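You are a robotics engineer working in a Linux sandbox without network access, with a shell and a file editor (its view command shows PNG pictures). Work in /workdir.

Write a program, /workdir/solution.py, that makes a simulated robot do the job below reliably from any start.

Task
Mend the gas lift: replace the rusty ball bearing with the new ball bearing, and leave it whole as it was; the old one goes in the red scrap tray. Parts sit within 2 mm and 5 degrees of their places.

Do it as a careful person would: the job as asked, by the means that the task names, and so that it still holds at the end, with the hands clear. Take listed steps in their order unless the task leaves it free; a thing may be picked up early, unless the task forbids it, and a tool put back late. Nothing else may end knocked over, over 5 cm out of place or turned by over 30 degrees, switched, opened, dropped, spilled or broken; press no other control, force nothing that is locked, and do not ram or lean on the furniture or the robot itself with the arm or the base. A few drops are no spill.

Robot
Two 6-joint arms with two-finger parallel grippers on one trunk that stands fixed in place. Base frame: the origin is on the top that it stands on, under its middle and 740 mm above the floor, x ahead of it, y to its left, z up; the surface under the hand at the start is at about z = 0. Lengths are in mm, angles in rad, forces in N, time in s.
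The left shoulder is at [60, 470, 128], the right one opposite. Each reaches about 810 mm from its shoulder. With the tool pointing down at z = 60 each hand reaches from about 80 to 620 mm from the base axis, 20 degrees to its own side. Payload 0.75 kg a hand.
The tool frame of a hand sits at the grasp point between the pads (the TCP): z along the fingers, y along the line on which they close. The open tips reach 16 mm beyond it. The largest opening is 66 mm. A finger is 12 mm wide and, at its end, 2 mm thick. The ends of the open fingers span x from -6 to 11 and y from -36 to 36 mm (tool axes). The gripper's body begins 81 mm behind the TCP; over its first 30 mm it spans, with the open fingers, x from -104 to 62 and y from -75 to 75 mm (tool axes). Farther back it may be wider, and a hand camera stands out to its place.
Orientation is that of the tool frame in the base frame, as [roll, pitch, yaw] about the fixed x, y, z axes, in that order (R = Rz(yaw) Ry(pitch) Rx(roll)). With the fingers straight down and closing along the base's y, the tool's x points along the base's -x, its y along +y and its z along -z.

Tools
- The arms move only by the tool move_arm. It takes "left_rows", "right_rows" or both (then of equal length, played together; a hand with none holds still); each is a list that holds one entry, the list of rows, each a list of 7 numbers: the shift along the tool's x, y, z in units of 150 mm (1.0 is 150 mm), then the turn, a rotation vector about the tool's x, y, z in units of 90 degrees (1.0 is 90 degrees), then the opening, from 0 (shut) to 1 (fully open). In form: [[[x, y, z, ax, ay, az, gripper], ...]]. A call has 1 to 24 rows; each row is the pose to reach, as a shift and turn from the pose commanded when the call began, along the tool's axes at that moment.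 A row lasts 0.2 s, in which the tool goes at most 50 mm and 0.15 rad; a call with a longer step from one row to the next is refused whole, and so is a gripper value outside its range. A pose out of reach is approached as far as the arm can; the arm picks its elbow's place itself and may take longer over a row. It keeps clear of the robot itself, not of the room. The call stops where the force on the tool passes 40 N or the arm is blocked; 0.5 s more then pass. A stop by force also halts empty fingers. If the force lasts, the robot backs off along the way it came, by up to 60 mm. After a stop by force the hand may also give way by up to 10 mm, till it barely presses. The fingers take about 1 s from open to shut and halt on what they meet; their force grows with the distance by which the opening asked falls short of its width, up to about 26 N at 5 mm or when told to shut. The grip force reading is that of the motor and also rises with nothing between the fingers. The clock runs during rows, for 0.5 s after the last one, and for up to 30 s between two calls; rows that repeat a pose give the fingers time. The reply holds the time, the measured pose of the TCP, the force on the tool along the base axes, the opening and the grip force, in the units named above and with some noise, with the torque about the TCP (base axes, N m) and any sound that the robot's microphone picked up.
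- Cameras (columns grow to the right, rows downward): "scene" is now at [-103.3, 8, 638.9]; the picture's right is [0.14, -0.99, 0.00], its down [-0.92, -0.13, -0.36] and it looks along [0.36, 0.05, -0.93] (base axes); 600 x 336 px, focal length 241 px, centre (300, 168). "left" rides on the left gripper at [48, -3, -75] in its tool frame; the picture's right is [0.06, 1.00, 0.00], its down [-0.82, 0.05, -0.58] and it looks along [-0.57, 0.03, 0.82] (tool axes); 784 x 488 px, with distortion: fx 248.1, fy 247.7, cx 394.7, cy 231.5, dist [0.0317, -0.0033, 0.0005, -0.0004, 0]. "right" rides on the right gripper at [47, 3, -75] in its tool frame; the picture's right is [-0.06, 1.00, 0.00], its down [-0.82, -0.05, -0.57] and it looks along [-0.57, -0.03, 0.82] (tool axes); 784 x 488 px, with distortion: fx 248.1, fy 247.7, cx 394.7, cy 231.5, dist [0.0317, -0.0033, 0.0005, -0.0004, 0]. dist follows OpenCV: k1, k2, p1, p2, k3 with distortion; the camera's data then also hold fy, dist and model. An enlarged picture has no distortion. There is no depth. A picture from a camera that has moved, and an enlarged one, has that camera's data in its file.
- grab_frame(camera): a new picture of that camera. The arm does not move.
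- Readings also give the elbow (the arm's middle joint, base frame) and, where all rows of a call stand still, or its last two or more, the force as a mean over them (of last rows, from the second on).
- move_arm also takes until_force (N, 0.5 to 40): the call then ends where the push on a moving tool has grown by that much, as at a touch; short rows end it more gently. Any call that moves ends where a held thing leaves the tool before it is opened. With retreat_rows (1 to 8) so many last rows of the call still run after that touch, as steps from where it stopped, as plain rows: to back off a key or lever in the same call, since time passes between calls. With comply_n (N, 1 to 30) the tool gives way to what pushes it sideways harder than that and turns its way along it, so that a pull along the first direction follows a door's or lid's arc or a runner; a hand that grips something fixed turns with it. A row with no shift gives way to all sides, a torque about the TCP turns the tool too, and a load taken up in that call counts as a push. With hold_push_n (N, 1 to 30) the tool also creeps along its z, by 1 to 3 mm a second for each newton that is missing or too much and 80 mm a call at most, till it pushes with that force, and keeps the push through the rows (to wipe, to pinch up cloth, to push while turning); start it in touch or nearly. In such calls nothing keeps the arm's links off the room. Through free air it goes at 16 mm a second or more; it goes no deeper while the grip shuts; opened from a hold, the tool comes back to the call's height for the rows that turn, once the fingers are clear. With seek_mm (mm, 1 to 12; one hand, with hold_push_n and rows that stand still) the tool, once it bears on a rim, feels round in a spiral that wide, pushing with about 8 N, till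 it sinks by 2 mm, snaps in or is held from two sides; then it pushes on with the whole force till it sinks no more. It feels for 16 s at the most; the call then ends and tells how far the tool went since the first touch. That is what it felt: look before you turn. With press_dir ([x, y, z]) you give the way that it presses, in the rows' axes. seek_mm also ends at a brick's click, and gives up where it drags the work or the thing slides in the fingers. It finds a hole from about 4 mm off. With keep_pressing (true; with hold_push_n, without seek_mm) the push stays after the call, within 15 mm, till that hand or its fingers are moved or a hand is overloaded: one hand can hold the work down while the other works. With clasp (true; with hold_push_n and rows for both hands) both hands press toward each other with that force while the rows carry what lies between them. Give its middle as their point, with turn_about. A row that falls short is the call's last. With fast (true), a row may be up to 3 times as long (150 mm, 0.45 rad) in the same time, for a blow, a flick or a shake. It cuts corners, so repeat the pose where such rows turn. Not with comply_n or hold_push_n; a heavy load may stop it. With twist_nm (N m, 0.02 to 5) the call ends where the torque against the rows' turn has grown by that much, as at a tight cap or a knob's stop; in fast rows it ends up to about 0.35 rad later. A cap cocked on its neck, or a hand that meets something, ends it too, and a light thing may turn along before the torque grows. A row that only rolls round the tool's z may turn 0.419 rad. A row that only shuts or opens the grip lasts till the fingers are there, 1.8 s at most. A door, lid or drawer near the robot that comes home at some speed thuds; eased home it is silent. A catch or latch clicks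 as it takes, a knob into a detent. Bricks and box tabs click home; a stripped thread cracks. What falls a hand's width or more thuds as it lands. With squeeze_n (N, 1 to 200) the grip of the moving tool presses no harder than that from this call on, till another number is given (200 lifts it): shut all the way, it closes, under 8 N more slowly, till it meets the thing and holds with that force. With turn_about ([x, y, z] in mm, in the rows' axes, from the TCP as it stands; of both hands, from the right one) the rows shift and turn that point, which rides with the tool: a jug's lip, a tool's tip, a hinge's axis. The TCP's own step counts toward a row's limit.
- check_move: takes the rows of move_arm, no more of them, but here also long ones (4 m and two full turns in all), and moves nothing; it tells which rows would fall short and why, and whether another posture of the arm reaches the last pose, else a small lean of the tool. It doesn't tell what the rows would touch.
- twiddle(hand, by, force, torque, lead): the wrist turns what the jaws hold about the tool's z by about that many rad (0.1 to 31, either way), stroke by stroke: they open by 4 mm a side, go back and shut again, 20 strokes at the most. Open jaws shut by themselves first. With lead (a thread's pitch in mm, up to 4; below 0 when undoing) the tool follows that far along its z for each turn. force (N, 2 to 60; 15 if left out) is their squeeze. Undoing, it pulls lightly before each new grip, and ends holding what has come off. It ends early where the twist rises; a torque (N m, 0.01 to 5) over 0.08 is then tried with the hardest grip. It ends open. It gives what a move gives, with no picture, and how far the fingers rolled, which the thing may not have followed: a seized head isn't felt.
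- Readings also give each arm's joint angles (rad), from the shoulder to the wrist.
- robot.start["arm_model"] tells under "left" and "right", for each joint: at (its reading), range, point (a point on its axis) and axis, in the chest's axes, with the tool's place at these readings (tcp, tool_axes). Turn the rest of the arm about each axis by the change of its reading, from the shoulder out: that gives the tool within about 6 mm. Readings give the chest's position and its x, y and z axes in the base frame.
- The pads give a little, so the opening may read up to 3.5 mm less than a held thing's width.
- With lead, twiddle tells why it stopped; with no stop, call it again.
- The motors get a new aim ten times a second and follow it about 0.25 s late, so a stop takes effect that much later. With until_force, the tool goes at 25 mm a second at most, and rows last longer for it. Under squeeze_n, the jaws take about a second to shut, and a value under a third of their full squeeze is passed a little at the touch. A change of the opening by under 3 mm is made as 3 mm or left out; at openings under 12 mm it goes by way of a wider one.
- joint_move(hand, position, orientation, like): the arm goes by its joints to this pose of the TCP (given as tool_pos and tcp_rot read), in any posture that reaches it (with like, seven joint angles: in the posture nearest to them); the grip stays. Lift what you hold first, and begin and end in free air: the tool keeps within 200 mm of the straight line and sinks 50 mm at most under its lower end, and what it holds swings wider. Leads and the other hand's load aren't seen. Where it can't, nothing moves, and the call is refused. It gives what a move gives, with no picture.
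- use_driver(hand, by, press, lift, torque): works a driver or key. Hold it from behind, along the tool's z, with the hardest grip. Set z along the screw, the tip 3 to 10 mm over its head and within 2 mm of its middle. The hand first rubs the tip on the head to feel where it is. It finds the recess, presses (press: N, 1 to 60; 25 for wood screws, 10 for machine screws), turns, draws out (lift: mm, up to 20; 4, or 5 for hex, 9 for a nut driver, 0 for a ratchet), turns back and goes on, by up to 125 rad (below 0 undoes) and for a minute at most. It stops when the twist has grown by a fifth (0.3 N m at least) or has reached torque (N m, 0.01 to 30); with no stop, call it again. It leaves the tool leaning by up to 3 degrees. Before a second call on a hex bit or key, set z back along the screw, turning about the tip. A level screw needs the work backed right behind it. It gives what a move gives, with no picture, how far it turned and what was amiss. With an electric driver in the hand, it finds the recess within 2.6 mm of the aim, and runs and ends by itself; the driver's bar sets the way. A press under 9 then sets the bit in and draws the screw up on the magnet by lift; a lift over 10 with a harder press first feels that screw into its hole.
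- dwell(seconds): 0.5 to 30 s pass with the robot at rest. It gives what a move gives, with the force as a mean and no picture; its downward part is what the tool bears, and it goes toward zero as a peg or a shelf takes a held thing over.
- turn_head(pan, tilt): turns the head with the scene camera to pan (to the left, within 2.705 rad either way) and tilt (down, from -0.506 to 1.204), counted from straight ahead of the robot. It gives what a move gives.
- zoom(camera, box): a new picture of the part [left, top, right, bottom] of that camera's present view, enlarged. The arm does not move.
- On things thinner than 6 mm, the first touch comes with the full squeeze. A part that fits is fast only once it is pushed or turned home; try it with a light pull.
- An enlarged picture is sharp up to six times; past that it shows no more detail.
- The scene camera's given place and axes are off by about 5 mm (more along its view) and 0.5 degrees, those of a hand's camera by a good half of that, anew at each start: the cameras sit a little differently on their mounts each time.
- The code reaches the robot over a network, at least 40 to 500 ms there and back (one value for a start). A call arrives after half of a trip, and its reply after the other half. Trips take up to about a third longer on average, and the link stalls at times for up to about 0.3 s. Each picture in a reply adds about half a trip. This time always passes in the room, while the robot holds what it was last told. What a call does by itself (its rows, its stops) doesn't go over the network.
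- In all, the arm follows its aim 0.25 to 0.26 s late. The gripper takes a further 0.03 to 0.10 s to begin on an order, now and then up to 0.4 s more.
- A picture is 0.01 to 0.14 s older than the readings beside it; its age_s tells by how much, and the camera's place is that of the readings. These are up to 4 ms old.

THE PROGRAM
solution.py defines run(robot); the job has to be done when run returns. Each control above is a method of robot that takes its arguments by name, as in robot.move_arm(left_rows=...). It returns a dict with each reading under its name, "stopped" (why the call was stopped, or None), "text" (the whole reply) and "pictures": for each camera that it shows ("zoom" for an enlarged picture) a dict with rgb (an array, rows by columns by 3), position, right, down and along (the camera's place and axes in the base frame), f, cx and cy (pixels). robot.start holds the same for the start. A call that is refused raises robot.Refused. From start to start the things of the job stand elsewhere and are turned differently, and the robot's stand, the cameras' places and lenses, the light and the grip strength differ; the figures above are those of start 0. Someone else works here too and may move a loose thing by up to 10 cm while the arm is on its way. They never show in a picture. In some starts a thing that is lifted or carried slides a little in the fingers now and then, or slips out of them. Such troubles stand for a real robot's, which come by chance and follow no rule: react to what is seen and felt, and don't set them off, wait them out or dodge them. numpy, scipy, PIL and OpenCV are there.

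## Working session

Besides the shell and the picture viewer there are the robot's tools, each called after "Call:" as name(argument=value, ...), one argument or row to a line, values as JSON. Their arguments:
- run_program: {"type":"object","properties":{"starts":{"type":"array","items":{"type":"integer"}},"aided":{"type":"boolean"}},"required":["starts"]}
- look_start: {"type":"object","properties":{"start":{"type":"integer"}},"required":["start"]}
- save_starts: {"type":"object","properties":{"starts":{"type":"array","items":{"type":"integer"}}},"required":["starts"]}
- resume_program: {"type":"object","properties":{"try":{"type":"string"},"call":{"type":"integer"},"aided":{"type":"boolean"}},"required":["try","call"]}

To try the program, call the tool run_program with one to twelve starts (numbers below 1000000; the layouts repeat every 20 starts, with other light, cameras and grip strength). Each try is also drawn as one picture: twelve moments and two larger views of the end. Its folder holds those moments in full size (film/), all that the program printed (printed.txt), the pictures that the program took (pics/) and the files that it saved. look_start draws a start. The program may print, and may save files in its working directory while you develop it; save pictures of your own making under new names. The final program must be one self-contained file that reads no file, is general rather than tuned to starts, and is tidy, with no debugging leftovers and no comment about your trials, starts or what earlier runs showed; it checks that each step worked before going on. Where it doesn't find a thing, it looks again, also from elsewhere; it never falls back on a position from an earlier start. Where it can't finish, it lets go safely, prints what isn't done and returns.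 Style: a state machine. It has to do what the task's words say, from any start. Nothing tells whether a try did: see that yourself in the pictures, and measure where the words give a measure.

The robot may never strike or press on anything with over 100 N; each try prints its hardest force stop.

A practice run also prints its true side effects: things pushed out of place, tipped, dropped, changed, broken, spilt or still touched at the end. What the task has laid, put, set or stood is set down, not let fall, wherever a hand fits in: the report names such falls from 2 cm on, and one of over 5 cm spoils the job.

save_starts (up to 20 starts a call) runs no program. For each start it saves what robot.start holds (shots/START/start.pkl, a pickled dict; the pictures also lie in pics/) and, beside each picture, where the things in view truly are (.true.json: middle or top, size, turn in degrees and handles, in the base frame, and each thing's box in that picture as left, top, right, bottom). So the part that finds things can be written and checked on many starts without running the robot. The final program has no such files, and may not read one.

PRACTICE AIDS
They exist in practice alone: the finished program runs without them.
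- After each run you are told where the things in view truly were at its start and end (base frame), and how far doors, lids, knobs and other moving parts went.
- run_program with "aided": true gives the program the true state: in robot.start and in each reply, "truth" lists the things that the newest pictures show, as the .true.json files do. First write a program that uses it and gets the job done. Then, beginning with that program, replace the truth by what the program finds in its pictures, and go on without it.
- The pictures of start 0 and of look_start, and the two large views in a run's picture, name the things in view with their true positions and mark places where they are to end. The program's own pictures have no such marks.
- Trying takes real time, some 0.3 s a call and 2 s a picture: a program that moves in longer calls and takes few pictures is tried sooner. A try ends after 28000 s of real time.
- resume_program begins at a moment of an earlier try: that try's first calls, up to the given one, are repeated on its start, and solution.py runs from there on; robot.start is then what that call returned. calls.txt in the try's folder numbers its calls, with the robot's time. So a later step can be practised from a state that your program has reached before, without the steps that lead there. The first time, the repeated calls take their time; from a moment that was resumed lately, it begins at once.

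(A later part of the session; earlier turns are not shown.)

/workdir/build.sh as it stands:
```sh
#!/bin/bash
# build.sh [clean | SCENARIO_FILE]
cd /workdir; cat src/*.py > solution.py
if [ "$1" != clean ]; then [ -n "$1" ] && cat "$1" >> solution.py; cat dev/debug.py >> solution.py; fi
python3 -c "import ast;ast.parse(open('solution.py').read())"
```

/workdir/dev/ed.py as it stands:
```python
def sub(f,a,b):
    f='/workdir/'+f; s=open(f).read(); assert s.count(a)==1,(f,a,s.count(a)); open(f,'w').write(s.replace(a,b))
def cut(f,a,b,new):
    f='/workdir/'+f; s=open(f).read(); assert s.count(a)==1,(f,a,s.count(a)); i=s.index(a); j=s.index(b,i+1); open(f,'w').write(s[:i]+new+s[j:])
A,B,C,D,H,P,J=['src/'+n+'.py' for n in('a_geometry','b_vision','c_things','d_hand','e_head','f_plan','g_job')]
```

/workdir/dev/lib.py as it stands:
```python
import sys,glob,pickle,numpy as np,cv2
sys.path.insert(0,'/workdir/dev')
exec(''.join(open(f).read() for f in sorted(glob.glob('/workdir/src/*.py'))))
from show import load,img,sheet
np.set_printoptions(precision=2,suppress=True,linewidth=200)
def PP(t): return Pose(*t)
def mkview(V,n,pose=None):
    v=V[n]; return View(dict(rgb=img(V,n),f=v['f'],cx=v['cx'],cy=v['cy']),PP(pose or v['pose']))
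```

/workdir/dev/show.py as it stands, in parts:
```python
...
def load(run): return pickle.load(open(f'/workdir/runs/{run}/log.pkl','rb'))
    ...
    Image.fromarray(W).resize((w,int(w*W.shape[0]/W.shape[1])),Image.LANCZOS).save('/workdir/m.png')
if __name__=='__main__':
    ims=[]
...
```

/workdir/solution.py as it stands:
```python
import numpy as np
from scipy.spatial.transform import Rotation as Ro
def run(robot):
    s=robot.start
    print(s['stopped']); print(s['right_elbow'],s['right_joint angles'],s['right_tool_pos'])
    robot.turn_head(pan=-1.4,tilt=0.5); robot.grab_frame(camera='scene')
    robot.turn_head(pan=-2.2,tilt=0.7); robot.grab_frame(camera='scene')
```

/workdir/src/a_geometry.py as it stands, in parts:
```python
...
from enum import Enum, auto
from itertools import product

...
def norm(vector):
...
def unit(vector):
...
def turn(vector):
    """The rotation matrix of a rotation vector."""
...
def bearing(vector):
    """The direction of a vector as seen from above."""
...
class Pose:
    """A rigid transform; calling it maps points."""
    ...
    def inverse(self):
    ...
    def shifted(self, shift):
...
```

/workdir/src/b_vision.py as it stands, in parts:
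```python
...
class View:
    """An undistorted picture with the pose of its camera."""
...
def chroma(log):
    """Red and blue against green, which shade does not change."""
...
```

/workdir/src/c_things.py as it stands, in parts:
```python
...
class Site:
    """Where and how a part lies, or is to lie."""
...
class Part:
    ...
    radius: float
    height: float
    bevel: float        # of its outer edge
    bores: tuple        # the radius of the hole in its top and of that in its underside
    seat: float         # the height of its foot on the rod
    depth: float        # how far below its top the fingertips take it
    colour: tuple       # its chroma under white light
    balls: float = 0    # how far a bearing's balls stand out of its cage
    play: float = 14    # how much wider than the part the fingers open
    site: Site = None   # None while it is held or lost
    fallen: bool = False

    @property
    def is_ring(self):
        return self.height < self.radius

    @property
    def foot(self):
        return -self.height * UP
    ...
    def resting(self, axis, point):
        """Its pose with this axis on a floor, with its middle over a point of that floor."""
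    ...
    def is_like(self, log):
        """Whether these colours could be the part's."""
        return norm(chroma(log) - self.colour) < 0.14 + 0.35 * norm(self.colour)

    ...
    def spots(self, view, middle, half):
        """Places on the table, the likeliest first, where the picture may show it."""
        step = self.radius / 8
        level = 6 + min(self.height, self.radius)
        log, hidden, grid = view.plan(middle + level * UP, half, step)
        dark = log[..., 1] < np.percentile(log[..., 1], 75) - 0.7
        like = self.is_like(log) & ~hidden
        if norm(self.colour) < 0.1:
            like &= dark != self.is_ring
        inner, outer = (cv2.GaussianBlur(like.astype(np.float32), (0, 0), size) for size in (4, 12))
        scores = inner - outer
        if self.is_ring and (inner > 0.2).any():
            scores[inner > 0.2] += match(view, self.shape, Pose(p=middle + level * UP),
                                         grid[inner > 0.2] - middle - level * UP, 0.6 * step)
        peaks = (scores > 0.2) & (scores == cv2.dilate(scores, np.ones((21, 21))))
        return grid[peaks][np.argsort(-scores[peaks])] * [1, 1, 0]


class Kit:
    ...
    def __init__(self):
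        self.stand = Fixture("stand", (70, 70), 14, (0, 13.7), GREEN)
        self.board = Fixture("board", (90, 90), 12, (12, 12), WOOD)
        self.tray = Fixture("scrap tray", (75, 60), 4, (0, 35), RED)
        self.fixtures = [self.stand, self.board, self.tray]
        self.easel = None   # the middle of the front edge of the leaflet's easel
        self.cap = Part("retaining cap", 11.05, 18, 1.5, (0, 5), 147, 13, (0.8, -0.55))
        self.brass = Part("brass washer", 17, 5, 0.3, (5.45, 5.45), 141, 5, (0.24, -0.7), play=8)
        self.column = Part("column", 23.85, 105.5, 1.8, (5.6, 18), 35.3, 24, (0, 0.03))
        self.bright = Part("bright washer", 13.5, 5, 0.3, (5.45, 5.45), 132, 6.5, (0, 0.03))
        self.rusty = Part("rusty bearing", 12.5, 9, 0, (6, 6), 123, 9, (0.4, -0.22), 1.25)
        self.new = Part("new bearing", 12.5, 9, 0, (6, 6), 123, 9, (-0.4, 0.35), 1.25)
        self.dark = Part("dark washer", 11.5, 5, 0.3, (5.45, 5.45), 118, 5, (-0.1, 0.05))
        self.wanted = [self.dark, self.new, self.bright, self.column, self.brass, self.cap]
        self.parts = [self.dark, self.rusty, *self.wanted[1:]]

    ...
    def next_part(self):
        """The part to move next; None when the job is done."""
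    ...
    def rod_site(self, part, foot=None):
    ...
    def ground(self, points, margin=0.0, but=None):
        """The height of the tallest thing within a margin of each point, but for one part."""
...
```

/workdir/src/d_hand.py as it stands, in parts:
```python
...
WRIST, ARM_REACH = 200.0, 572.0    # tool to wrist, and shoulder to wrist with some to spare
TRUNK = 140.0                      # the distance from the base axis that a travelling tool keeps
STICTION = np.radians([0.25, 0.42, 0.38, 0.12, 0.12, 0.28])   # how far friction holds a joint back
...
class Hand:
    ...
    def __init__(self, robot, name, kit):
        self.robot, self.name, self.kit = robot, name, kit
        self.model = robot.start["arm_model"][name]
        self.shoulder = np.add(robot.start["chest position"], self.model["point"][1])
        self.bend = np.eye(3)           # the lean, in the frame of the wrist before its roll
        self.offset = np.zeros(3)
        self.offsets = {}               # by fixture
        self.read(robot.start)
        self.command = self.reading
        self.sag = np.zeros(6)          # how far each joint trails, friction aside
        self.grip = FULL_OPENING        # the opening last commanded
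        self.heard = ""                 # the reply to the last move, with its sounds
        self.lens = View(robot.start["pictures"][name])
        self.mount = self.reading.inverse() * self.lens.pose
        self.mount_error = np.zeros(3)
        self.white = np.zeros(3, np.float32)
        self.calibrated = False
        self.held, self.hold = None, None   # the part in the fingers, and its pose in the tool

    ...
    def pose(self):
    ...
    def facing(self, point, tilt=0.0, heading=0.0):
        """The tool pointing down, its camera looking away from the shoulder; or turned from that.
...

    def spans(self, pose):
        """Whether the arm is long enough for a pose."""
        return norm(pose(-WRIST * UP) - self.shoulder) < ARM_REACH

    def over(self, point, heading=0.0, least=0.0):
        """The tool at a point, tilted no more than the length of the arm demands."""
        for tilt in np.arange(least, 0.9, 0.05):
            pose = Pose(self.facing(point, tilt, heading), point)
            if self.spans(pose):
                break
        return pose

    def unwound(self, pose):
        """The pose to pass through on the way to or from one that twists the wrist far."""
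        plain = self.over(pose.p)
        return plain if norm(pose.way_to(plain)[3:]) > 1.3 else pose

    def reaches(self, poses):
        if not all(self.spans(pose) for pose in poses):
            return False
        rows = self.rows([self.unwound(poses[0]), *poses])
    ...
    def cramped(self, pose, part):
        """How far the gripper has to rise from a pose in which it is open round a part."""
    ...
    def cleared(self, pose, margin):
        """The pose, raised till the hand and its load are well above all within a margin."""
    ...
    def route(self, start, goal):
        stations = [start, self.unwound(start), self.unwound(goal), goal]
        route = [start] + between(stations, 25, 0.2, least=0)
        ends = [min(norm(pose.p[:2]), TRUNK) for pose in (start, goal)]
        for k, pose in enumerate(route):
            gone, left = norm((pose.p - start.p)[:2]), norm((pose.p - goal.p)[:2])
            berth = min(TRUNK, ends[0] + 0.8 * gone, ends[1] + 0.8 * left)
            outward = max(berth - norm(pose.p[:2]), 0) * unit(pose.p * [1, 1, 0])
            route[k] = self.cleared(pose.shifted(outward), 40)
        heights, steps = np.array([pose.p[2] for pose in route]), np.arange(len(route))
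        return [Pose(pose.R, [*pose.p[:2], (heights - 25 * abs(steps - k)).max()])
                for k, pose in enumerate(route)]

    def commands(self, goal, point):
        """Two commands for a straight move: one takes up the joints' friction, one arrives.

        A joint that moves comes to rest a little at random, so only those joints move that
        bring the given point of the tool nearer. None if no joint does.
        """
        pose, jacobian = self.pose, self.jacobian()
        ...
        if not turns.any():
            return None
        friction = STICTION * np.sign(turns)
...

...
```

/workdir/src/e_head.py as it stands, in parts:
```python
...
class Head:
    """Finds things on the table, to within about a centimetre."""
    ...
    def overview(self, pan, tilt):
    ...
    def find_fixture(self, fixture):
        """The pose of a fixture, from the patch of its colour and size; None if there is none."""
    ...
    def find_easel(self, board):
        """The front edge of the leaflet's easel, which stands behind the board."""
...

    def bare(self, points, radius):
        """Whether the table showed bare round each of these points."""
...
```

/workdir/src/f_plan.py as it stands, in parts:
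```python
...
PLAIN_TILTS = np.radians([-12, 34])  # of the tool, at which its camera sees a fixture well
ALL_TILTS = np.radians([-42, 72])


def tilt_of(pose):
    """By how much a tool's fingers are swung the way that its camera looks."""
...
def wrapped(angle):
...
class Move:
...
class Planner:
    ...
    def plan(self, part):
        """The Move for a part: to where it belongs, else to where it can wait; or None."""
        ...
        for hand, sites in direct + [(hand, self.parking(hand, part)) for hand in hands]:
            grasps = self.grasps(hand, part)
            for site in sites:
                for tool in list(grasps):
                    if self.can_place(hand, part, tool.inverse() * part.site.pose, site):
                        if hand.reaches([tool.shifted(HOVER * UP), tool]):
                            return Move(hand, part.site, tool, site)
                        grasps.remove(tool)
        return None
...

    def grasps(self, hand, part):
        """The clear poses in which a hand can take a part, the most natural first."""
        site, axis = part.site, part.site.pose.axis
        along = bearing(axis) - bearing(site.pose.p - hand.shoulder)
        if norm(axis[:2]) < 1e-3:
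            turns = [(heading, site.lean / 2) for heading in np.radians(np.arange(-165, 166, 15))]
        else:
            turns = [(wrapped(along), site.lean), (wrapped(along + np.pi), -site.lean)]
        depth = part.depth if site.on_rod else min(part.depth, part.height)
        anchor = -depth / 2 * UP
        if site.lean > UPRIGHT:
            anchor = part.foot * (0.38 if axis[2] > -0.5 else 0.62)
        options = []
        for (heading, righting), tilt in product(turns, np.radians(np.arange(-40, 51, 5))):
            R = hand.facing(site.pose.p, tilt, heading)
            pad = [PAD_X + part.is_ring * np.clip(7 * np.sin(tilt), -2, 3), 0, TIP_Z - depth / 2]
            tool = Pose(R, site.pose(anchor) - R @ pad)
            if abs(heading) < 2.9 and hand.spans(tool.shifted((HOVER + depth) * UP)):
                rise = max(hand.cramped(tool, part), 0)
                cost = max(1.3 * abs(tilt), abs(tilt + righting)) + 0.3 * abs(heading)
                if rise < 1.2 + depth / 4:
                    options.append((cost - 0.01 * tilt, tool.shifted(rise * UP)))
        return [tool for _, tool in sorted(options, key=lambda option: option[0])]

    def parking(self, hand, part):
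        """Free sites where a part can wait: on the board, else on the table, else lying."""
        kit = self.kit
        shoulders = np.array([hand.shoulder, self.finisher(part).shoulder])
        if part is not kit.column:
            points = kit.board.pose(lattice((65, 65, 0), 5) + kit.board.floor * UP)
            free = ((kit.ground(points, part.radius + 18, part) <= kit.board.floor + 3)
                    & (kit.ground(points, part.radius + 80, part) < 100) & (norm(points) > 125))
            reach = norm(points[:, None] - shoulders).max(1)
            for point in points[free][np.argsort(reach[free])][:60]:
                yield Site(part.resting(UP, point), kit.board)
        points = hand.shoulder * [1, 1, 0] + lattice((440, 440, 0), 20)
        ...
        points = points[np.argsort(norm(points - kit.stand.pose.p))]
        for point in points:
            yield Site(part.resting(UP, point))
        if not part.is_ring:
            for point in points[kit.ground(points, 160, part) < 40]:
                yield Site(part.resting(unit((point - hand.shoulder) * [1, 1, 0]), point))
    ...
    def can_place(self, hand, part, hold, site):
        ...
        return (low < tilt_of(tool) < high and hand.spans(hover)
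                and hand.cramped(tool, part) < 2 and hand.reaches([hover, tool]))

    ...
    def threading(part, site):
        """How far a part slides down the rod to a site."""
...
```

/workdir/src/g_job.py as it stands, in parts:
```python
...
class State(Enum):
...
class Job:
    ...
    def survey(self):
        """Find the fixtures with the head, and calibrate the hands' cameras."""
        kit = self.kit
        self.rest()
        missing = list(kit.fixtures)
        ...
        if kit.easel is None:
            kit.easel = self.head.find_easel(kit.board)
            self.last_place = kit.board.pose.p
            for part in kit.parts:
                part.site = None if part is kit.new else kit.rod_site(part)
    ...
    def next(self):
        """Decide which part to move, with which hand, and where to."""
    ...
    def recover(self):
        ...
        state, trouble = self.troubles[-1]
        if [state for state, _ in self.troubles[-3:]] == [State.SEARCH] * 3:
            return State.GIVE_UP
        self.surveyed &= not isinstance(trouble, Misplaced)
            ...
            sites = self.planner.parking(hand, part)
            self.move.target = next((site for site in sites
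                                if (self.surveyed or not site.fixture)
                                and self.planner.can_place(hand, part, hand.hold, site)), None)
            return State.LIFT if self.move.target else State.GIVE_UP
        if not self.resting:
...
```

View /workdir/m.png

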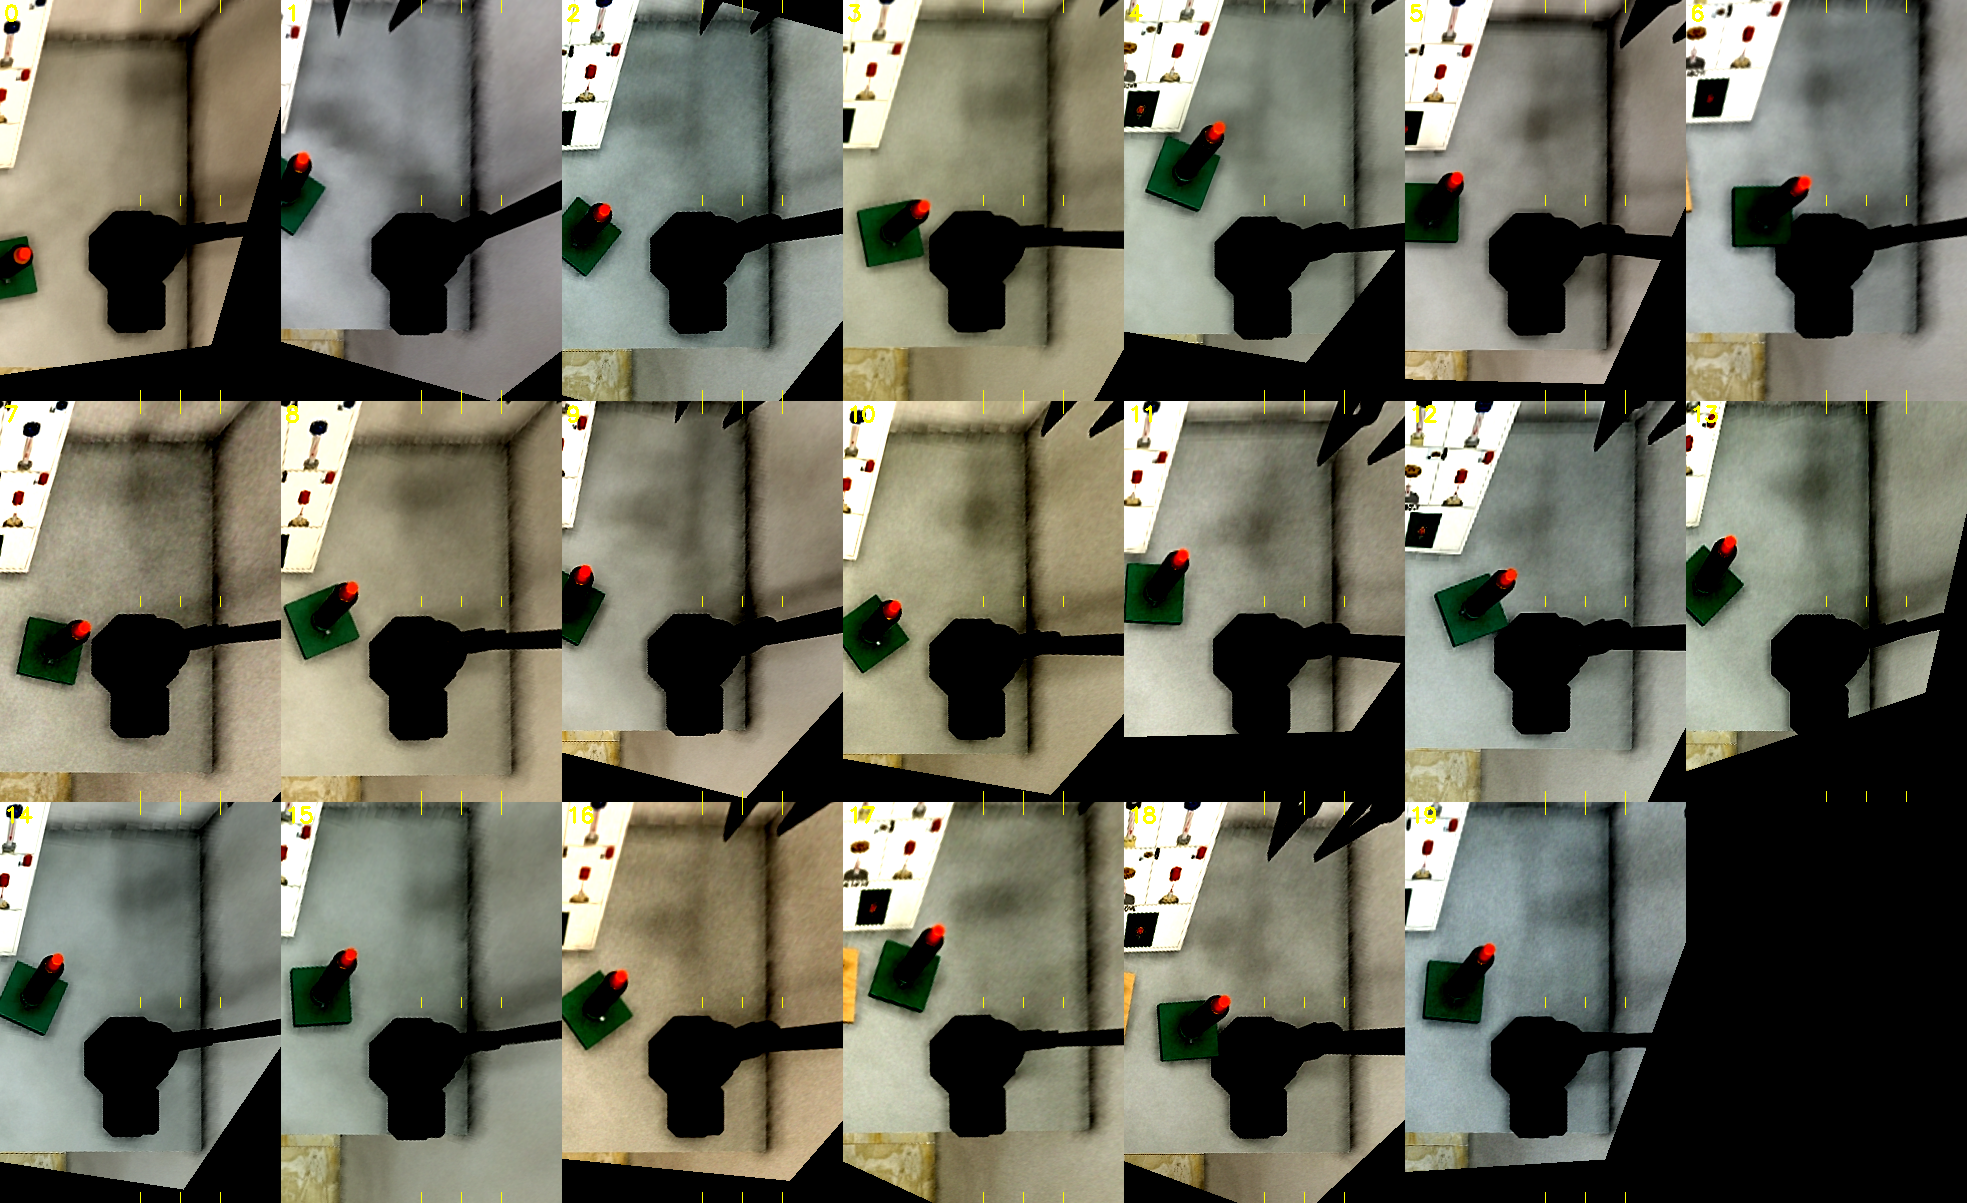

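```bash
cd /workdir/dev && cat > t.py <<'E'
from ed import *
sub(A,"from itertools import product","from itertools import product, tee")
# --- colour
sub(C,"""    play: float = 14    # how much wider than the part the fingers open
""","""    play: float = 14    # how much wider than the part the fingers open
    black: bool = False
""")
sub(C,"return norm(chroma(log) - self.colour) < 0.14 + 0.35 * norm(self.colour)",
"""tolerance = 0.4 if self.black else 0.14 + 0.35 * norm(self.colour)
        return norm(chroma(log) - self.colour) < tolerance""")
sub(C,"""        if norm(self.colour) < 0.1:
            like &= dark != self.is_ring
""","""        if norm(self.colour) < 0.15:
            like &= dark == self.black
""")
sub(C,'35.3, 24, (0, 0.03))','35.3, 24, (0, 0), black=True)')
sub(C,'118, 5, (-0.1, 0.05))','118, 5, (0, 0), black=True)')
# --- elbow
sub(D,"""TRUNK = 140.0 ""","""LINK, CROOK = 302.0, 0.2           # the arm's links, and the angle by which its elbow sticks out
TRUNK = 140.0 """)
sub(D,"""        self.bend = np.eye(3) ""","""        self.wall = -np.inf             # the y of the wall behind the elbow
        self.bend = np.eye(3) """)
cut(D,"    def spans(self, pose):","    def unwound(",'''    def spans(self, pose):
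        """Whether the arm is long enough for a pose, with its elbow clear of the wall."""
        wrist = pose(-WRIST * UP) - self.shoulder
        if norm(wrist) > ARM_REACH:
            return False
        slope = np.arctan2(wrist[2], norm(wrist[:2])) + np.arccos(norm(wrist) / (2 * LINK))
        elbow = self.shoulder[1] + LINK * np.cos(slope + CROOK) * np.sin(bearing(wrist))
        return elbow > self.wall + 35

    def eased(self, pose):
        """The pose, tilted to or from the shoulder as little as the arm needs."""
        across = np.cross(unit((pose.p - self.shoulder) * [1, 1, 0]), UP)
        tilted = (Pose(turn(tilt * across) @ pose.R, pose.p)
                  for tilt in sorted(np.arange(-12, 18) * 0.05, key=abs))
        return next(filter(self.spans, tilted), pose)

    def over(self, point, heading=0.0, tilt=0.0):
        return self.eased(Pose(self.facing(point, tilt, heading), point))

''')
sub(D,"route[k] = self.cleared(pose.shifted(outward), 40)","route[k] = self.cleared(self.eased(self.cleared(pose.shifted(outward), 40)), 40)")
sub(H,"    def bare(self",'''    def find_wall(self, shoulder):
        """The y of the wall on the right, from the shadow along its foot."""
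        log, hidden, grid = self.view.plan(shoulder * [1, 1, 0] + [250, -220, 0], (130, 120), 4)
        profile = np.median(log[..., 1], 1)
        shadow = (gaussian_filter1d(profile, 6) - gaussian_filter1d(profile, 1))[4:-4]
        return grid[4 + shadow.argmax() if shadow.max() > 0.02 else -5, 0, 1]

    def bare(self''')
sub(J,"""            kit.easel = self.head.find_easel(kit.board)
""","""            kit.easel = self.head.find_easel(kit.board)
            right.wall = self.head.find_wall(right.shoulder)
""")
sub(J,'''cameras."""
        kit = self.kit
''','''cameras."""
        kit, right = self.kit, self.hands[0]
''')
# --- planner
cut(P,"            grasps = self.grasps(hand, part)","        return None","""            grasps = self.grasps(hand, part)
            for site in sites:
                grasps, again = tee(grasps)
                for tool in again:
                    if self.can_place(hand, part, tool.inverse() * part.site.pose, site):
                        return Move(hand, part.site, tool, site)
""")
cut(P,"    def grasps(self","    def parking(",'''    def grasps(self, hand, part):
        """A clear pose of the tool for each way of holding a part, the most natural first."""
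        site, axis = part.site, part.site.pose.axis
        along = bearing(axis) - bearing(site.pose.p - hand.shoulder)
        if norm(axis[:2]) < 1e-3:
            turns = [(heading, site.lean / 2) for heading in np.radians(np.arange(-165, 166, 15))]
        else:
            turns = [(wrapped(along), site.lean), (wrapped(along + np.pi), -site.lean)]
        depth = part.depth if site.on_rod else min(part.depth, part.height)
        anchor = -depth / 2 * UP
        if site.lean > UPRIGHT:
            anchor = part.foot * (0.38 if axis[2] > -0.5 else 0.62)
        options = [(max(1.3 * abs(tilt), abs(tilt + righting)) + 0.3 * abs(heading) - 0.01 * tilt,
                    heading, tilt, righting)
                   for (heading, righting), tilt in product(turns, GRASP_TILTS)
                   if abs(heading) < 2.9]
        found = set()
        for _, heading, tilt, righting in sorted(options):
            R = hand.facing(site.pose.p, tilt, heading)
            pad = [PAD_X + part.is_ring * np.clip(7 * np.sin(tilt), -2, 3), 0, TIP_Z - depth / 2]
            tool = Pose(R, site.pose(anchor) - R @ pad)
            hover = tool.shifted(max(self.threading(part, site) + 12, HOVER + depth) * UP)
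            if (tilt, righting) in found or not hand.spans(hover):
                continue
            rise = max(hand.cramped(tool, part), 0)
            if rise < 1.2 + depth / 4 and hand.reaches([hover, tool]):
                found.add((tilt, righting))
                yield tool.shifted(rise * UP)

''')
sub(P,"ALL_TILTS = np.radians([-42, 72])\n","ALL_TILTS = np.radians([-42, 72])\nGRASP_TILTS = np.radians(np.arange(-40, 51, 5))\n")
sub(P,"[np.argsort(reach[free])][:60]:","[np.argsort(reach[free])][:30]:")
sub(P,"        for point in points:\n","        for point in points[:30]:\n")
sub(P,"points[kit.ground(points, 160, part) < 40]:","points[kit.ground(points, 160, part) < 40][:30]:")
sub(P,"hand.cramped(tool, part) < 2 and","hand.cramped(tool, part) < 4 and")
sub(J,"""        if [state for state, _ in self.troubles[-3:]] == [State.SEARCH] * 3:
""","""        if (state in (State.SURVEY, State.NEXT, State.SEARCH)
                and [state for state, _ in self.troubles[-3:]] == [state] * 3):
""")
sub(J,"""            self.move.target = next((site for site in sites
                                if (self.surveyed or not site.fixture)
                                and self.planner.can_place(hand, part, hand.hold, site)), None)
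""","""            self.move.target = next(
                (site for site in sites if (self.surveyed or not site.fixture)
                 and self.planner.can_place(hand, part, hand.hold, site)), None)
""")
E
python3 t.py && cat > t.py <<'E'
from lib import *
for k in range(20):
    s=pickle.load(open(f'/workdir/shots/{k}/start.pkl','rb'))
    h=Head(None); h.view=View(s['pictures']['scene'])
    log, hidden, grid = h.view.plan(np.array([60+250, -470-220, 0]), (130, 120), 4)
    profile = np.median(log[..., 1], 1)
    shadow = (gaussian_filter1d(profile, 6) - gaussian_filter1d(profile, 1))[4:-4]
    print(k,h.find_wall(np.array([60,-470,128.])),'%.2f'%shadow.max(),'%.1f'%hidden.mean(),end=' | ')
E
python3 t.py; cd ..; ./build.sh
```

```text
0 -622.0 0.20 0.0 | 1 -630.0 0.16 0.0 | 2 -670.0 0.20 0.0 | 3 -666.0 0.17 0.0 | 4 -730.0 0.19 0.0 | 5 -662.0 0.19 0.0 | 6 -734.0 0.16 0.0 | 7 -686.0 0.16 0.0 | 8 -726.0 0.18 0.0 | 9 -614.0 0.17 0.0 | 10 -614.0 0.15 0.0 | 11 -674.0 0.18 0.0 | 12 -726.0 0.18 0.0 | 13 -614.0 0.22 0.0 | 14 -654.0 0.18 0.0 | 15 -622.0 0.15 0.0 | 16 -666.0 0.16 0.0 | 17 -766.0 0.14 0.0 | 18 -714.0 0.18 0.0 | 19 -666.0 0.23 0.0 | 
```

```bash
cd /workdir/dev && sed -i 's/shadow.max() > 0.02/shadow.max() > 0.05/' ../src/e_head.py && python3 -c "
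import json
t=json.load(open('/workdir/shots/0/pics/000_scene.true.json'))
for x in (t if isinstance(t,list) else t['things']): print({k:v for k,v in x.items() if k in('name','centre','yaw','turn','tilt','middle','size')})
print((t if isinstance(t,list) else t['things'])[0].keys())" 
```

```text
{'name': 'gas lift stand', 'centre': [18.0, -153.0, 79.0], 'size': [140.0, 140.0, 158.0], 'yaw': -79.0, 'tilt': 0}
{'name': 'new ball bearing', 'centre': [98.0, 134.0, 27.0], 'size': [24.0, 24.0, 9.0], 'yaw': -90.0, 'tilt': 0}
{'name': 'lift column', 'centre': [18.0, -153.0, 88.0], 'size': [48.0, 48.0, 105.0], 'yaw': -79.0, 'tilt': 0}
{'name': 'brass end washer', 'centre': [18.0, -153.0, 143.0], 'size': [33.0, 33.0, 5.0], 'yaw': -79.0, 'tilt': 0}
{'name': 'retaining cap', 'centre': [18.0, -153.0, 156.0], 'size': [21.0, 21.0, 18.0], 'yaw': -79.0, 'tilt': 0}
{'name': 'scrap tray', 'size': [144.0, 114.0], 'yaw': -87.0}
{'name': 'red scrap tray', 'centre': [127.0, 281.0, 18.0], 'size': [150.0, 120.0, 35.0], 'yaw': -87.0, 'tilt': 0}
dict_keys(['name', 'centre', 'size', 'yaw', 'tilt', 'foot_top_z', 'box'])
```

```bash
cd /workdir/dev && cat > mock.py <<'E'
from lib import *
import time
class Mock:
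    class Refused(Exception): pass
    def __init__(s,k):
        s.start=pickle.load(open(f'/workdir/shots/{k}/start.pkl','rb')); s.n=0
    def check_move(s,**k): s.n+=1; return {'text':'ok'}
    def turn_head(s,**k): pass
    def grab_frame(s,**k): return s.start
    def zoom(s,camera,box): return {'pictures':{'zoom':s.start['pictures'][camera]}}
def setup(k):
    r=Mock(k); j=Job(r); kit=j.kit
    j.head.overview(0,1)
    for f in kit.fixtures: f.pose=j.head.find_fixture(f)
    kit.easel=j.head.find_easel(kit.board); j.hands[0].wall=j.head.find_wall(j.hands[0].shoulder)
    for p in kit.parts: p.site=kit.rod_site(p)
    peg=min(kit.board.pose(PEGS),key=lambda p:p[0]-p[1])
    kit.new.site=Site(kit.new.resting(UP,peg+22*UP),kit.board)
    return r,j,kit
def desc(m):
    h,T,s=m.hand,m.tool,m.target
    return f"{h.name[0]}{np.degrees(tilt_of(T)):.0f}/{np.degrees(wrapped(bearing(np.cross(T.R[:,1],UP))-bearing(T.p-h.shoulder))):.0f}>{s.fixture.name[:2] if s.fixture else s.pose.p[:2].astype(int)}"
if __name__=='__main__':
  for k in range(20):
    r,j,kit=setup(k); out=[]; t=time.time()
    while (p:=kit.next_part()):
        m=j.planner.plan(p)
        if not m: out.append(p.name+' FAIL'); break
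        out.append(p.name[:3]+':'+desc(m)); p.site=m.target
    print(k,' '.join(out).replace('/0>','>').replace('/-0>','>'),r.n,'%.1fs'%(time.time()-t))
E
timeout 500 python3 mock.py
```

```text
0 ret:r-0>bo bra:r-0>bo col:r-0>[ 179 -149] bri:r-0>bo rus:r5>bo rus:l-0>sc new:r20>st bri:r-0>st col:r-0>st bra:r-0>st ret:r-0>st 23 0.1s
1 ret:r-0>bo bra:r-0>bo col:r-0>[ 320 -270] bri:r-0>bo rus:r10>bo rus:l-0>sc new:r20>st bri:r-0>st col:r-0>st bra:r-0>st ret:r-0>st 25 0.1s
2 ret:r-0>bo bra:r-0>bo col:r-0>[ 200 -309] bri:r-0>bo rus:r-0>bo rus:l-0>sc new:r5>st bri:r-0>st col:r-0>st bra:r-0>st ret:r-0>st 22 0.1s
3 ret:r-0>bo bra:r-0>bo col:r-0>[ 260 -249] bri:r-0>bo rus:r-0>bo rus:l-0>sc new:r-0>st bri:r-0>st col:r-0>st bra:r-0>st ret:r-0>st 22 0.1s
4 ret:r-0>bo bra:r-0>bo col:r-0>[ 119 -250] bri:r-0>bo rus:r-0>bo rus:l-0>sc new:r-0>st bri:r-0>st col:r-0>st bra:r-0>st ret:r-0>st 22 0.1s
5 ret:r-0>bo bra:r-0>bo col:r-0>[  19 -210] bri:r-0>bo rus:r-0>bo rus:l-0>sc new:r-0>st bri:r-0>st col:r-0>st bra:r-0>st ret:r-0>st 22 0.1s
6 ret:r-0>bo bra:r-0>bo col:r-0>[ 299 -330] bri:r-0>bo rus:r-0>bo rus:l-0>sc new:r-0>st bri:r-0>st col:r-0>st bra:r-0>st ret:r-0>st 22 0.1s
7 ret:r-0>bo bra:r-0>bo col:r-0>[ 219 -330] bri:r-0>bo rus:r-0>bo rus:l-0>sc new:r-0>st bri:r-0>st col:r-0>st bra:r-0>st ret:r-0>st 22 0.1s
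8 ret:r-0>bo bra:r-0>bo col:r-0>[ 280 -370] bri:r-0>bo rus:r-0>bo rus:l-0>sc new:r-0>st bri:r-0>st col:r-0>st bra:r-0>st ret:r-0>st 22 0.1s
9 ret:r-0>bo bra:r5>bo col:r-5>[  60 -249] bri:r5>bo rus:r10>bo rus:l-0>sc new:r20>st bri:r5>st col:r-10>st bra:r5>st ret:r-0>st 29 0.1s
10 ret:r-0>bo bra:r-0>bo col:r-0>[ 220 -330] bri:r-0>bo rus:r5/45>bo rus:l-0>sc new:l-0>bo new:r-10/120>st bri:r-0>st col:r-0>st bra:r-0>st ret:r-0>st 48 0.2s
11 ret:r-0>bo bra:r-0>bo col:r-0>[ 260 -369] bri:r-0>bo rus:r-0>bo rus:l-0>sc new:r-0>st bri:r-0>st col:r-0>st bra:r-0>st ret:r-0>st 22 0.1s
12 ret:r-0>bo bra:r-0>bo col:r-0>[  20 -250] bri:r-0>bo rus:r-0>bo rus:l-0>sc new:r-0>st bri:r-0>st col:r-0>st bra:r-0>st ret:r-0>st 22 0.1s
13 ret:r-0>bo bra:r-0>bo col:r-0>[ 300 -330] bri:r-0>bo rus:r5>bo rus:l-0>sc new:r10>st bri:r-0>st col:r-0>st bra:r-0>st ret:r-0>st 23 0.1s
14 ret:r-0>bo bra:r-0>bo col:r-0>[  59 -210] bri:r-0>bo rus:r-0>bo rus:l-0>sc new:r-0>st bri:r-0>st col:r-0>st bra:r-0>st ret:r-0>st 22 0.1s
15 ret:r-0>bo bra:r-0>bo col:r-0>[ 360 -270] bri:r-0>bo rus:r5>bo rus:l-0>sc new:l-0>bo new:r5>st bri:r-0>st col:r-0>st bra:r-0>st ret:r-0>st 38 0.1s
16 ret:r-0>bo bra:r-0>bo col:r-0>[  19 -250] bri:r-0>bo rus:r-0>bo rus:l-0>sc new:r-0>st bri:r-0>st col:r-0>st bra:r-0>st ret:r-0>st 22 0.1s
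17 ret:r-0>bo bra:r-0>bo col:r-0>[ 280 -469] bri:r-0>bo rus:r-0>bo rus:l-0>sc new:r-0>st bri:r-0>st col:r-0>st bra:r-0>st ret:r-0>st 22 0.1s
18 ret:r-0>bo bra:r-0>bo col:r-0>[ 279 -409] bri:r-0>bo rus:r-0>bo rus:l-0>sc new:r-0>st bri:r-0>st col:r-0>st bra:r-0>st ret:r-0>st 22 0.1s
19 ret:r-0>bo bra:r-0>bo col:r-0>[  80 -250] bri:r-0>bo rus:r-0>bo rus:l-0>sc new:r-0>st bri:r-0>st col:r-0>st bra:r-0>st ret:r-0>st 22 0.1s
```

```bash
cd /workdir/dev && cat > t.py <<'E'
from ed import *
cut(P,"            free = ((kit.ground(points","                yield Site(part.resting(UP, point), kit.board)","""            room = sum(kit.ground(points, part.radius + gap, part) <= kit.board.floor + 3
                       for gap in (18, 22, 26, 30))
            free = (room > 0) & (kit.ground(points, part.radius + 80, part) < 100)
            free &= norm(points) > 125
            cost = norm(points[:, None] - shoulders).max(1) - 20 * room
            for point in points[free][np.argsort(cost[free])][:30]:
""")
E
python3 t.py; timeout 500 python3 mock.py | sed 's/:r-0>bo//g; s/:r-0>st//g; s/col:r-0>\[[^]]*\]//'; cd ..; ./build.sh
```

```text
0 ret bra  bri:r5>bo rus:r20>bo rus:l-0>sc new:r20>st bri:r5>st col bra:r5>st ret 30 0.1s
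1 ret bra:r5>bo  bri rus:r15>bo rus:l-0>sc new:r20>st bri col bra:r5>st ret 28 0.1s
2 ret bra  bri rus rus:l-0>sc new:r5>st bri col bra ret 22 0.1s
3 ret bra  bri rus rus:l-0>sc new bri col bra ret 22 0.1s
4 ret bra  bri rus rus:l-0>sc new bri col bra ret 22 0.1s
5 ret bra  bri rus rus:l-0>sc new bri col bra ret 22 0.1s
6 ret bra  bri rus rus:l-0>sc new bri col bra ret 22 0.1s
7 ret bra  bri rus rus:l-0>sc new bri col bra ret 22 0.1s
8 ret bra  bri rus rus:l-0>sc new bri col bra ret 22 0.1s
9 ret bra:r10>bo col:r-5>[  60 -249] bri:r5>bo rus:r15>bo rus:l-0>sc new:r20>st bri:r5>st col:r-10>st bra:r10>st ret 33 0.2s
10 ret bra:r5/45>bo  bri:r10/-74>bo rus rus:l-0>sc new:l-0>bo new bri:r-10/-120>st col bra:r-0/-75>st ret 58 0.3s
11 ret bra  bri rus rus:l-0>sc new bri col bra ret 22 0.2s
12 ret bra  bri rus rus:l-0>sc new bri col bra ret 22 0.1s
13 ret bra  bri rus:r5>bo rus:l-0>sc new:r10>st bri col bra ret 23 0.1s
14 ret bra  bri rus rus:l-0>sc new bri col bra ret 22 0.1s
15 ret bra:r5>bo  bri:r5>bo rus rus:l-0>sc new:l-0>bo new bri:r10>st col bra:r5>st ret 39 0.2s
16 ret bra  bri rus rus:l-0>sc new bri col bra ret 22 0.1s
17 ret bra  bri rus rus:l-0>sc new bri col bra ret 22 0.1s
18 ret bra  bri rus rus:l-0>sc new bri col bra ret 22 0.1s
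19 ret bra  bri rus rus:l-0>sc new bri col bra ret 22 0.1s
```

Call:
run_program(
  starts=[0,6,9,10,15,17],
)

```text
start 0: the program ran to its end; ended at 445 s after 1443 calls; force stops 0; side effects: none; picture: runs/018_start0/film.png
truly, at the start (base frame, mm): gas lift stand middle [18.0, -153.0, 79.0], turned -79.0 degrees; new ball bearing middle [98.0, 134.0, 27.0], turned -90.0 degrees; lift column middle [18.0, -153.0, 88.0], turned -79.0 degrees; brass end washer middle [18.0, -153.0, 143.0], turned -79.0 degrees; retaining cap middle [18.0, -153.0, 156.0], turned -79.0 degrees; scrap tray top [127.0, 281.0, 4.0], turned -87.0 degrees; red scrap tray middle [127.0, 281.0, 18.0], turned -87.0 degrees
truly, at the end (base frame, mm): gas lift stand middle [18.0, -154.0, 79.0], turned -79.0 degrees; dark race washer middle [18.0, -153.0, 121.0], turned -79.0 degrees; new ball bearing middle [98.0, 134.0, 27.0], turned -90.0 degrees; bright race washer middle [193.0, 82.0, 15.0], turned -102.0 degrees; lift column middle [174.0, -159.0, 53.0], turned -111.0 degrees; brass end washer middle [134.0, 79.0, 15.0], turned -96.0 degrees; retaining cap middle [149.0, 18.0, 21.0], turned -98.0 degrees; rusty ball bearing middle [332.0, 404.0, 5.0], turned 10.0 degrees; scrap tray top [127.0, 281.0, 4.0], turned -87.0 degrees; red scrap tray middle [127.0, 281.0, 18.0], turned -87.0 degrees; gas lift leaflet middle [363.0, 35.0, 133.0], turned -88.0 degrees
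Trouble in SEARCH: the left arm fell short
Trouble in SEARCH: the rusty bearing is nowhere to be seen
Trouble in SEARCH: the left arm fell short
Not done: not in place on the gas lift: new bearing, bright washer, column, brass washer, retaining cap.
Not done: the rusty bearing is not in the scrap tray.
Trouble in GIVE_UP: the left arm fell short real 1064 s

start 6: the program ran to its end; ended at 6334 s after 33588 calls; force stops 0; side effects: none; picture: runs/018_start6/film.png
truly, at the start (base frame, mm): gas lift stand middle [155.0, -330.0, 79.0], turned -89.0 degrees; new ball bearing middle [189.0, -17.0, 27.0], turned -81.0 degrees; lift column middle [155.0, -330.0, 88.0], turned -89.0 degrees; brass end washer middle [155.0, -330.0, 143.0], turned -89.0 degrees; retaining cap middle [155.0, -330.0, 156.0], turned -89.0 degrees; scrap tray top [237.0, 181.0, 4.0], turned -74.0 degrees; gas lift leaflet middle [477.0, -90.0, 133.0], turned -88.0 degrees; red scrap tray middle [237.0, 181.0, 18.0], turned -74.0 degrees
truly, at the end (base frame, mm): gas lift stand middle [155.0, -330.0, 79.0], turned -89.0 degrees; rod bumper middle [155.0, -330.0, 107.0], turned -89.0 degrees; dark race washer middle [155.0, -330.0, 121.0], turned -89.0 degrees; new ball bearing middle [189.0, -16.0, 27.0], turned -81.0 degrees; bright race washer middle [183.0, -80.0, 15.0], turned -75.0 degrees; lift column middle [302.0, -330.0, 53.0], turned -119.0 degrees; brass end washer middle [234.0, -67.0, 15.0], turned -78.0 degrees; retaining cap middle [256.0, -123.0, 21.0], turned -87.0 degrees; rusty ball bearing middle [238.0, 6.0, 17.0], turned -79.0 degrees; scrap tray top [237.0, 181.0, 4.0], turned -74.0 degrees; red scrap tray middle [237.0, 181.0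, 18.0], turned -74.0 degrees
Trouble in GRASP: the right hand met something
Trouble in GRASP: the right hand met something
Trouble in GRASP: the right hand met something
Not done: not in place on the gas lift: new bearing, bright washer, column, brass washer, retaining cap.
Not done: the rusty bearing is not in the scrap tray.
Trouble in GIVE_UP: the right arm fell short real 20243 s

start 9: the program ran to its end; ended at 257 s after 858 calls; force stops 0; side effects: none; picture: runs/018_start9/film.png
truly, at the start (base frame, mm): gas lift stand middle [180.0, -162.0, 79.0], turned -118.0 degrees; new ball bearing middle [206.0, 124.0, 27.0], turned -91.0 degrees; lift column middle [180.0, -162.0, 88.0], turned -118.0 degrees; brass end washer middle [180.0, -162.0, 143.0], turned -118.0 degrees; retaining cap middle [180.0, -162.0, 156.0], turned -118.0 degrees; scrap tray top [247.0, 266.0, 4.0], turned -84.0 degrees; red scrap tray middle [247.0, 266.0, 18.0], turned -84.0 degrees; gas lift leaflet middle [471.0, 32.0, 133.0], turned -89.0 degrees
truly, at the end (base frame, mm): gas lift stand middle [180.0, -162.0, 79.0], turned -118.0 degrees; rod bumper middle [180.0, -162.0, 107.0], turned -118.0 degrees; dark race washer middle [180.0, -162.0, 121.0], turned -118.0 degrees; new ball bearing middle [206.0, 124.0, 27.0], turned -91.0 degrees; bright race washer middle [190.0, 66.0, 15.0], turned -104.0 degrees; lift column middle [53.0, -252.0, 53.0], turned -94.0 degrees; brass end washer middle [241.0, 70.0, 15.0], turned -114.0 degrees; retaining cap middle [253.0, 5.0, 21.0], turned -117.0 degrees; rusty ball bearing middle [48.0, 150.0, 5.0], turned -125.0 degrees; scrap tray top [247.0, 266.0, 4.0], turned -84.0 degrees; red scrap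 tray middle [247.0, 266.0, 18.0], turned -84.0 degrees; bearing board middle [254.0, 72.0, 14.0], turned -91.0 degrees
Trouble in SEARCH: the left arm fell short
Trouble in SEARCH: the rusty bearing is nowhere to be seen
Trouble in SEARCH: the left arm fell short
Not done: not in place on the gas lift: new bearing, bright washer, column, brass washer, retaining cap.
Not done: the rusty bearing is not in the scrap tray.
Trouble in GIVE_UP: the left arm fell short real 672 s

start 10: the program ran to its end; ended at 4303 s after 17254 calls; force stops 0; side effects: none; picture: runs/018_start10/film.png
truly, at the start (base frame, mm): gas lift stand middle [124.0, -214.0, 79.0], turned -54.0 degrees; new ball bearing middle [143.0, 125.0, 27.0], turned -88.0 degrees; lift column middle [124.0, -214.0, 88.0], turned -54.0 degrees; brass end washer middle [124.0, -214.0, 143.0], turned -54.0 degrees; retaining cap middle [124.0, -214.0, 156.0], turned -54.0 degrees; scrap tray top [167.0, 276.0, 4.0], turned -93.0 degrees; red scrap tray middle [167.0, 276.0, 18.0], turned -93.0 degrees
truly, at the end (base frame, mm): gas lift stand middle [124.0, -214.0, 79.0], turned -54.0 degrees; rod bumper middle [124.0, -214.0, 107.0], turned -54.0 degrees; dark race washer middle [124.0, -214.0, 121.0], turned -54.0 degrees; new ball bearing middle [143.0, 125.0, 27.0], turned -88.0 degrees; bright race washer middle [242.0, 85.0, 15.0], turned -119.0 degrees; lift column middle [245.0, -315.0, 53.0], turned -80.0 degrees; brass end washer middle [181.0, 68.0, 15.0], turned -83.0 degrees; retaining cap middle [197.0, 9.0, 21.0], turned -55.0 degrees; rusty ball bearing middle [47.0, 188.0, 5.0], turned -88.0 degrees; scrap tray top [167.0, 276.0, 4.0], turned -93.0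 degrees; red scrap tray middle [167.0, 276.0, 18.0], turned -93.0 degrees
Trouble in LIFT: the right hand met something
Trouble in LIFT: the right hand met something
Trouble in CARRY: the left arm fell short
Not done: not in place on the gas lift: new bearing, bright washer, column, brass washer, retaining cap.
Not done: the rusty bearing is not in the scrap tray.
Trouble in GIVE_UP: the left arm fell short real 11627 s

start 15: the program ran to its end; ended at 8520 s after 17492 calls; force stops 0; side effects: none; picture: runs/018_start15/film.png
truly, at the start (base frame, mm): gas lift stand middle [216.0, -243.0, 79.0], turned -86.0 degrees; new ball bearing middle [200.0, 121.0, 27.0], turned -98.0 degrees; lift column middle [216.0, -243.0, 88.0], turned -86.0 degrees; brass end washer middle [216.0, -243.0, 143.0], turned -86.0 degrees; retaining cap middle [216.0, -243.0, 156.0], turned -86.0 degrees; scrap tray top [260.0, 283.0, 4.0], turned -112.0 degrees; red scrap tray middle [260.0, 283.0, 18.0], turned -112.0 degrees
truly, at the end (base frame, mm): gas lift stand middle [216.0, -243.0, 79.0], turned -86.0 degrees; rod bumper middle [217.0, -243.0, 107.0], turned -87.0 degrees; dark race washer middle [217.0, -243.0, 121.0], turned -87.0 degrees; new ball bearing middle [200.0, 121.0, 27.0], turned -98.0 degrees; bright race washer middle [289.0, 61.0, 15.0], turned -84.0 degrees; lift column middle [375.0, -259.0, 53.0], turned -117.0 degrees; brass end washer middle [229.0, 62.0, 15.0], turned -66.0 degrees; retaining cap middle [233.0, -2.0, 21.0], turned -71.0 degrees; rusty ball bearing middle [180.0, 84.0, 17.0], turned -71.0 degrees; scrap tray top [260.0, 283.0, 4.0], turned -112.0 degrees; red scrap tray middle [260.0, 283.0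, 18.0], turned -112.0 degrees
Trouble in GRASP: the right hand met something
Trouble in GRASP: the right hand met something
Trouble in GRASP: the right hand met something
Not done: not in place on the gas lift: new bearing, bright washer, column, brass washer, retaining cap.
Not done: the rusty bearing is not in the scrap tray.
Trouble in GIVE_UP: the right arm fell short real 12442 s

start 17: the program ran to its end; ended at 3352 s after 7167 calls; force stops 0; side effects: none; picture: runs/018_start17/film.png
truly, at the start (base frame, mm): gas lift stand middle [260.0, -303.0, 79.0], turned -108.0 degrees; new ball bearing middle [199.0, -40.0, 27.0], turned -94.0 degrees; lift column middle [260.0, -303.0, 88.0], turned -108.0 degrees; brass end washer middle [260.0, -303.0, 143.0], turned -108.0 degrees; retaining cap middle [260.0, -303.0, 156.0], turned -108.0 degrees; scrap tray top [198.0, 121.0, 4.0], turned -88.0 degrees; gas lift leaflet middle [474.0, -115.0, 133.0], turned -89.0 degrees
truly, at the end (base frame, mm): gas lift stand middle [260.0, -303.0, 79.0], turned -108.0 degrees; rod bumper middle [260.0, -303.0, 107.0], turned -108.0 degrees; dark race washer middle [260.0, -303.0, 121.0], turned -108.0 degrees; new ball bearing middle [200.0, -40.0, 27.0], turned -94.0 degrees; bright race washer middle [178.0, -100.0, 15.0], turned -75.0 degrees; lift column middle [288.0, -467.0, 53.0], turned -150.0 degrees; brass end washer middle [229.0, -97.0, 15.0], turned -82.0 degrees; retaining cap middle [240.0, -158.0, 21.0], turned -87.0 degrees; rusty ball bearing middle [249.0, -30.0, 17.0], turned -83.0 degrees; scrap tray top [198.0, 121.0, 4.0], turned -88.0 degrees; gas lift leaflet middle [474.0, -115.0, 133.0], turned -89.0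 degrees
Trouble in GRASP: the right hand met something
Trouble in GRASP: the right hand met something
Trouble in GRASP: the right hand met something
Not done: not in place on the gas lift: new bearing, bright washer, column, brass washer, retaining cap.
Not done: the rusty bearing is not in the scrap tray.
Trouble in GIVE_UP: the right arm fell short real 5430 s
```

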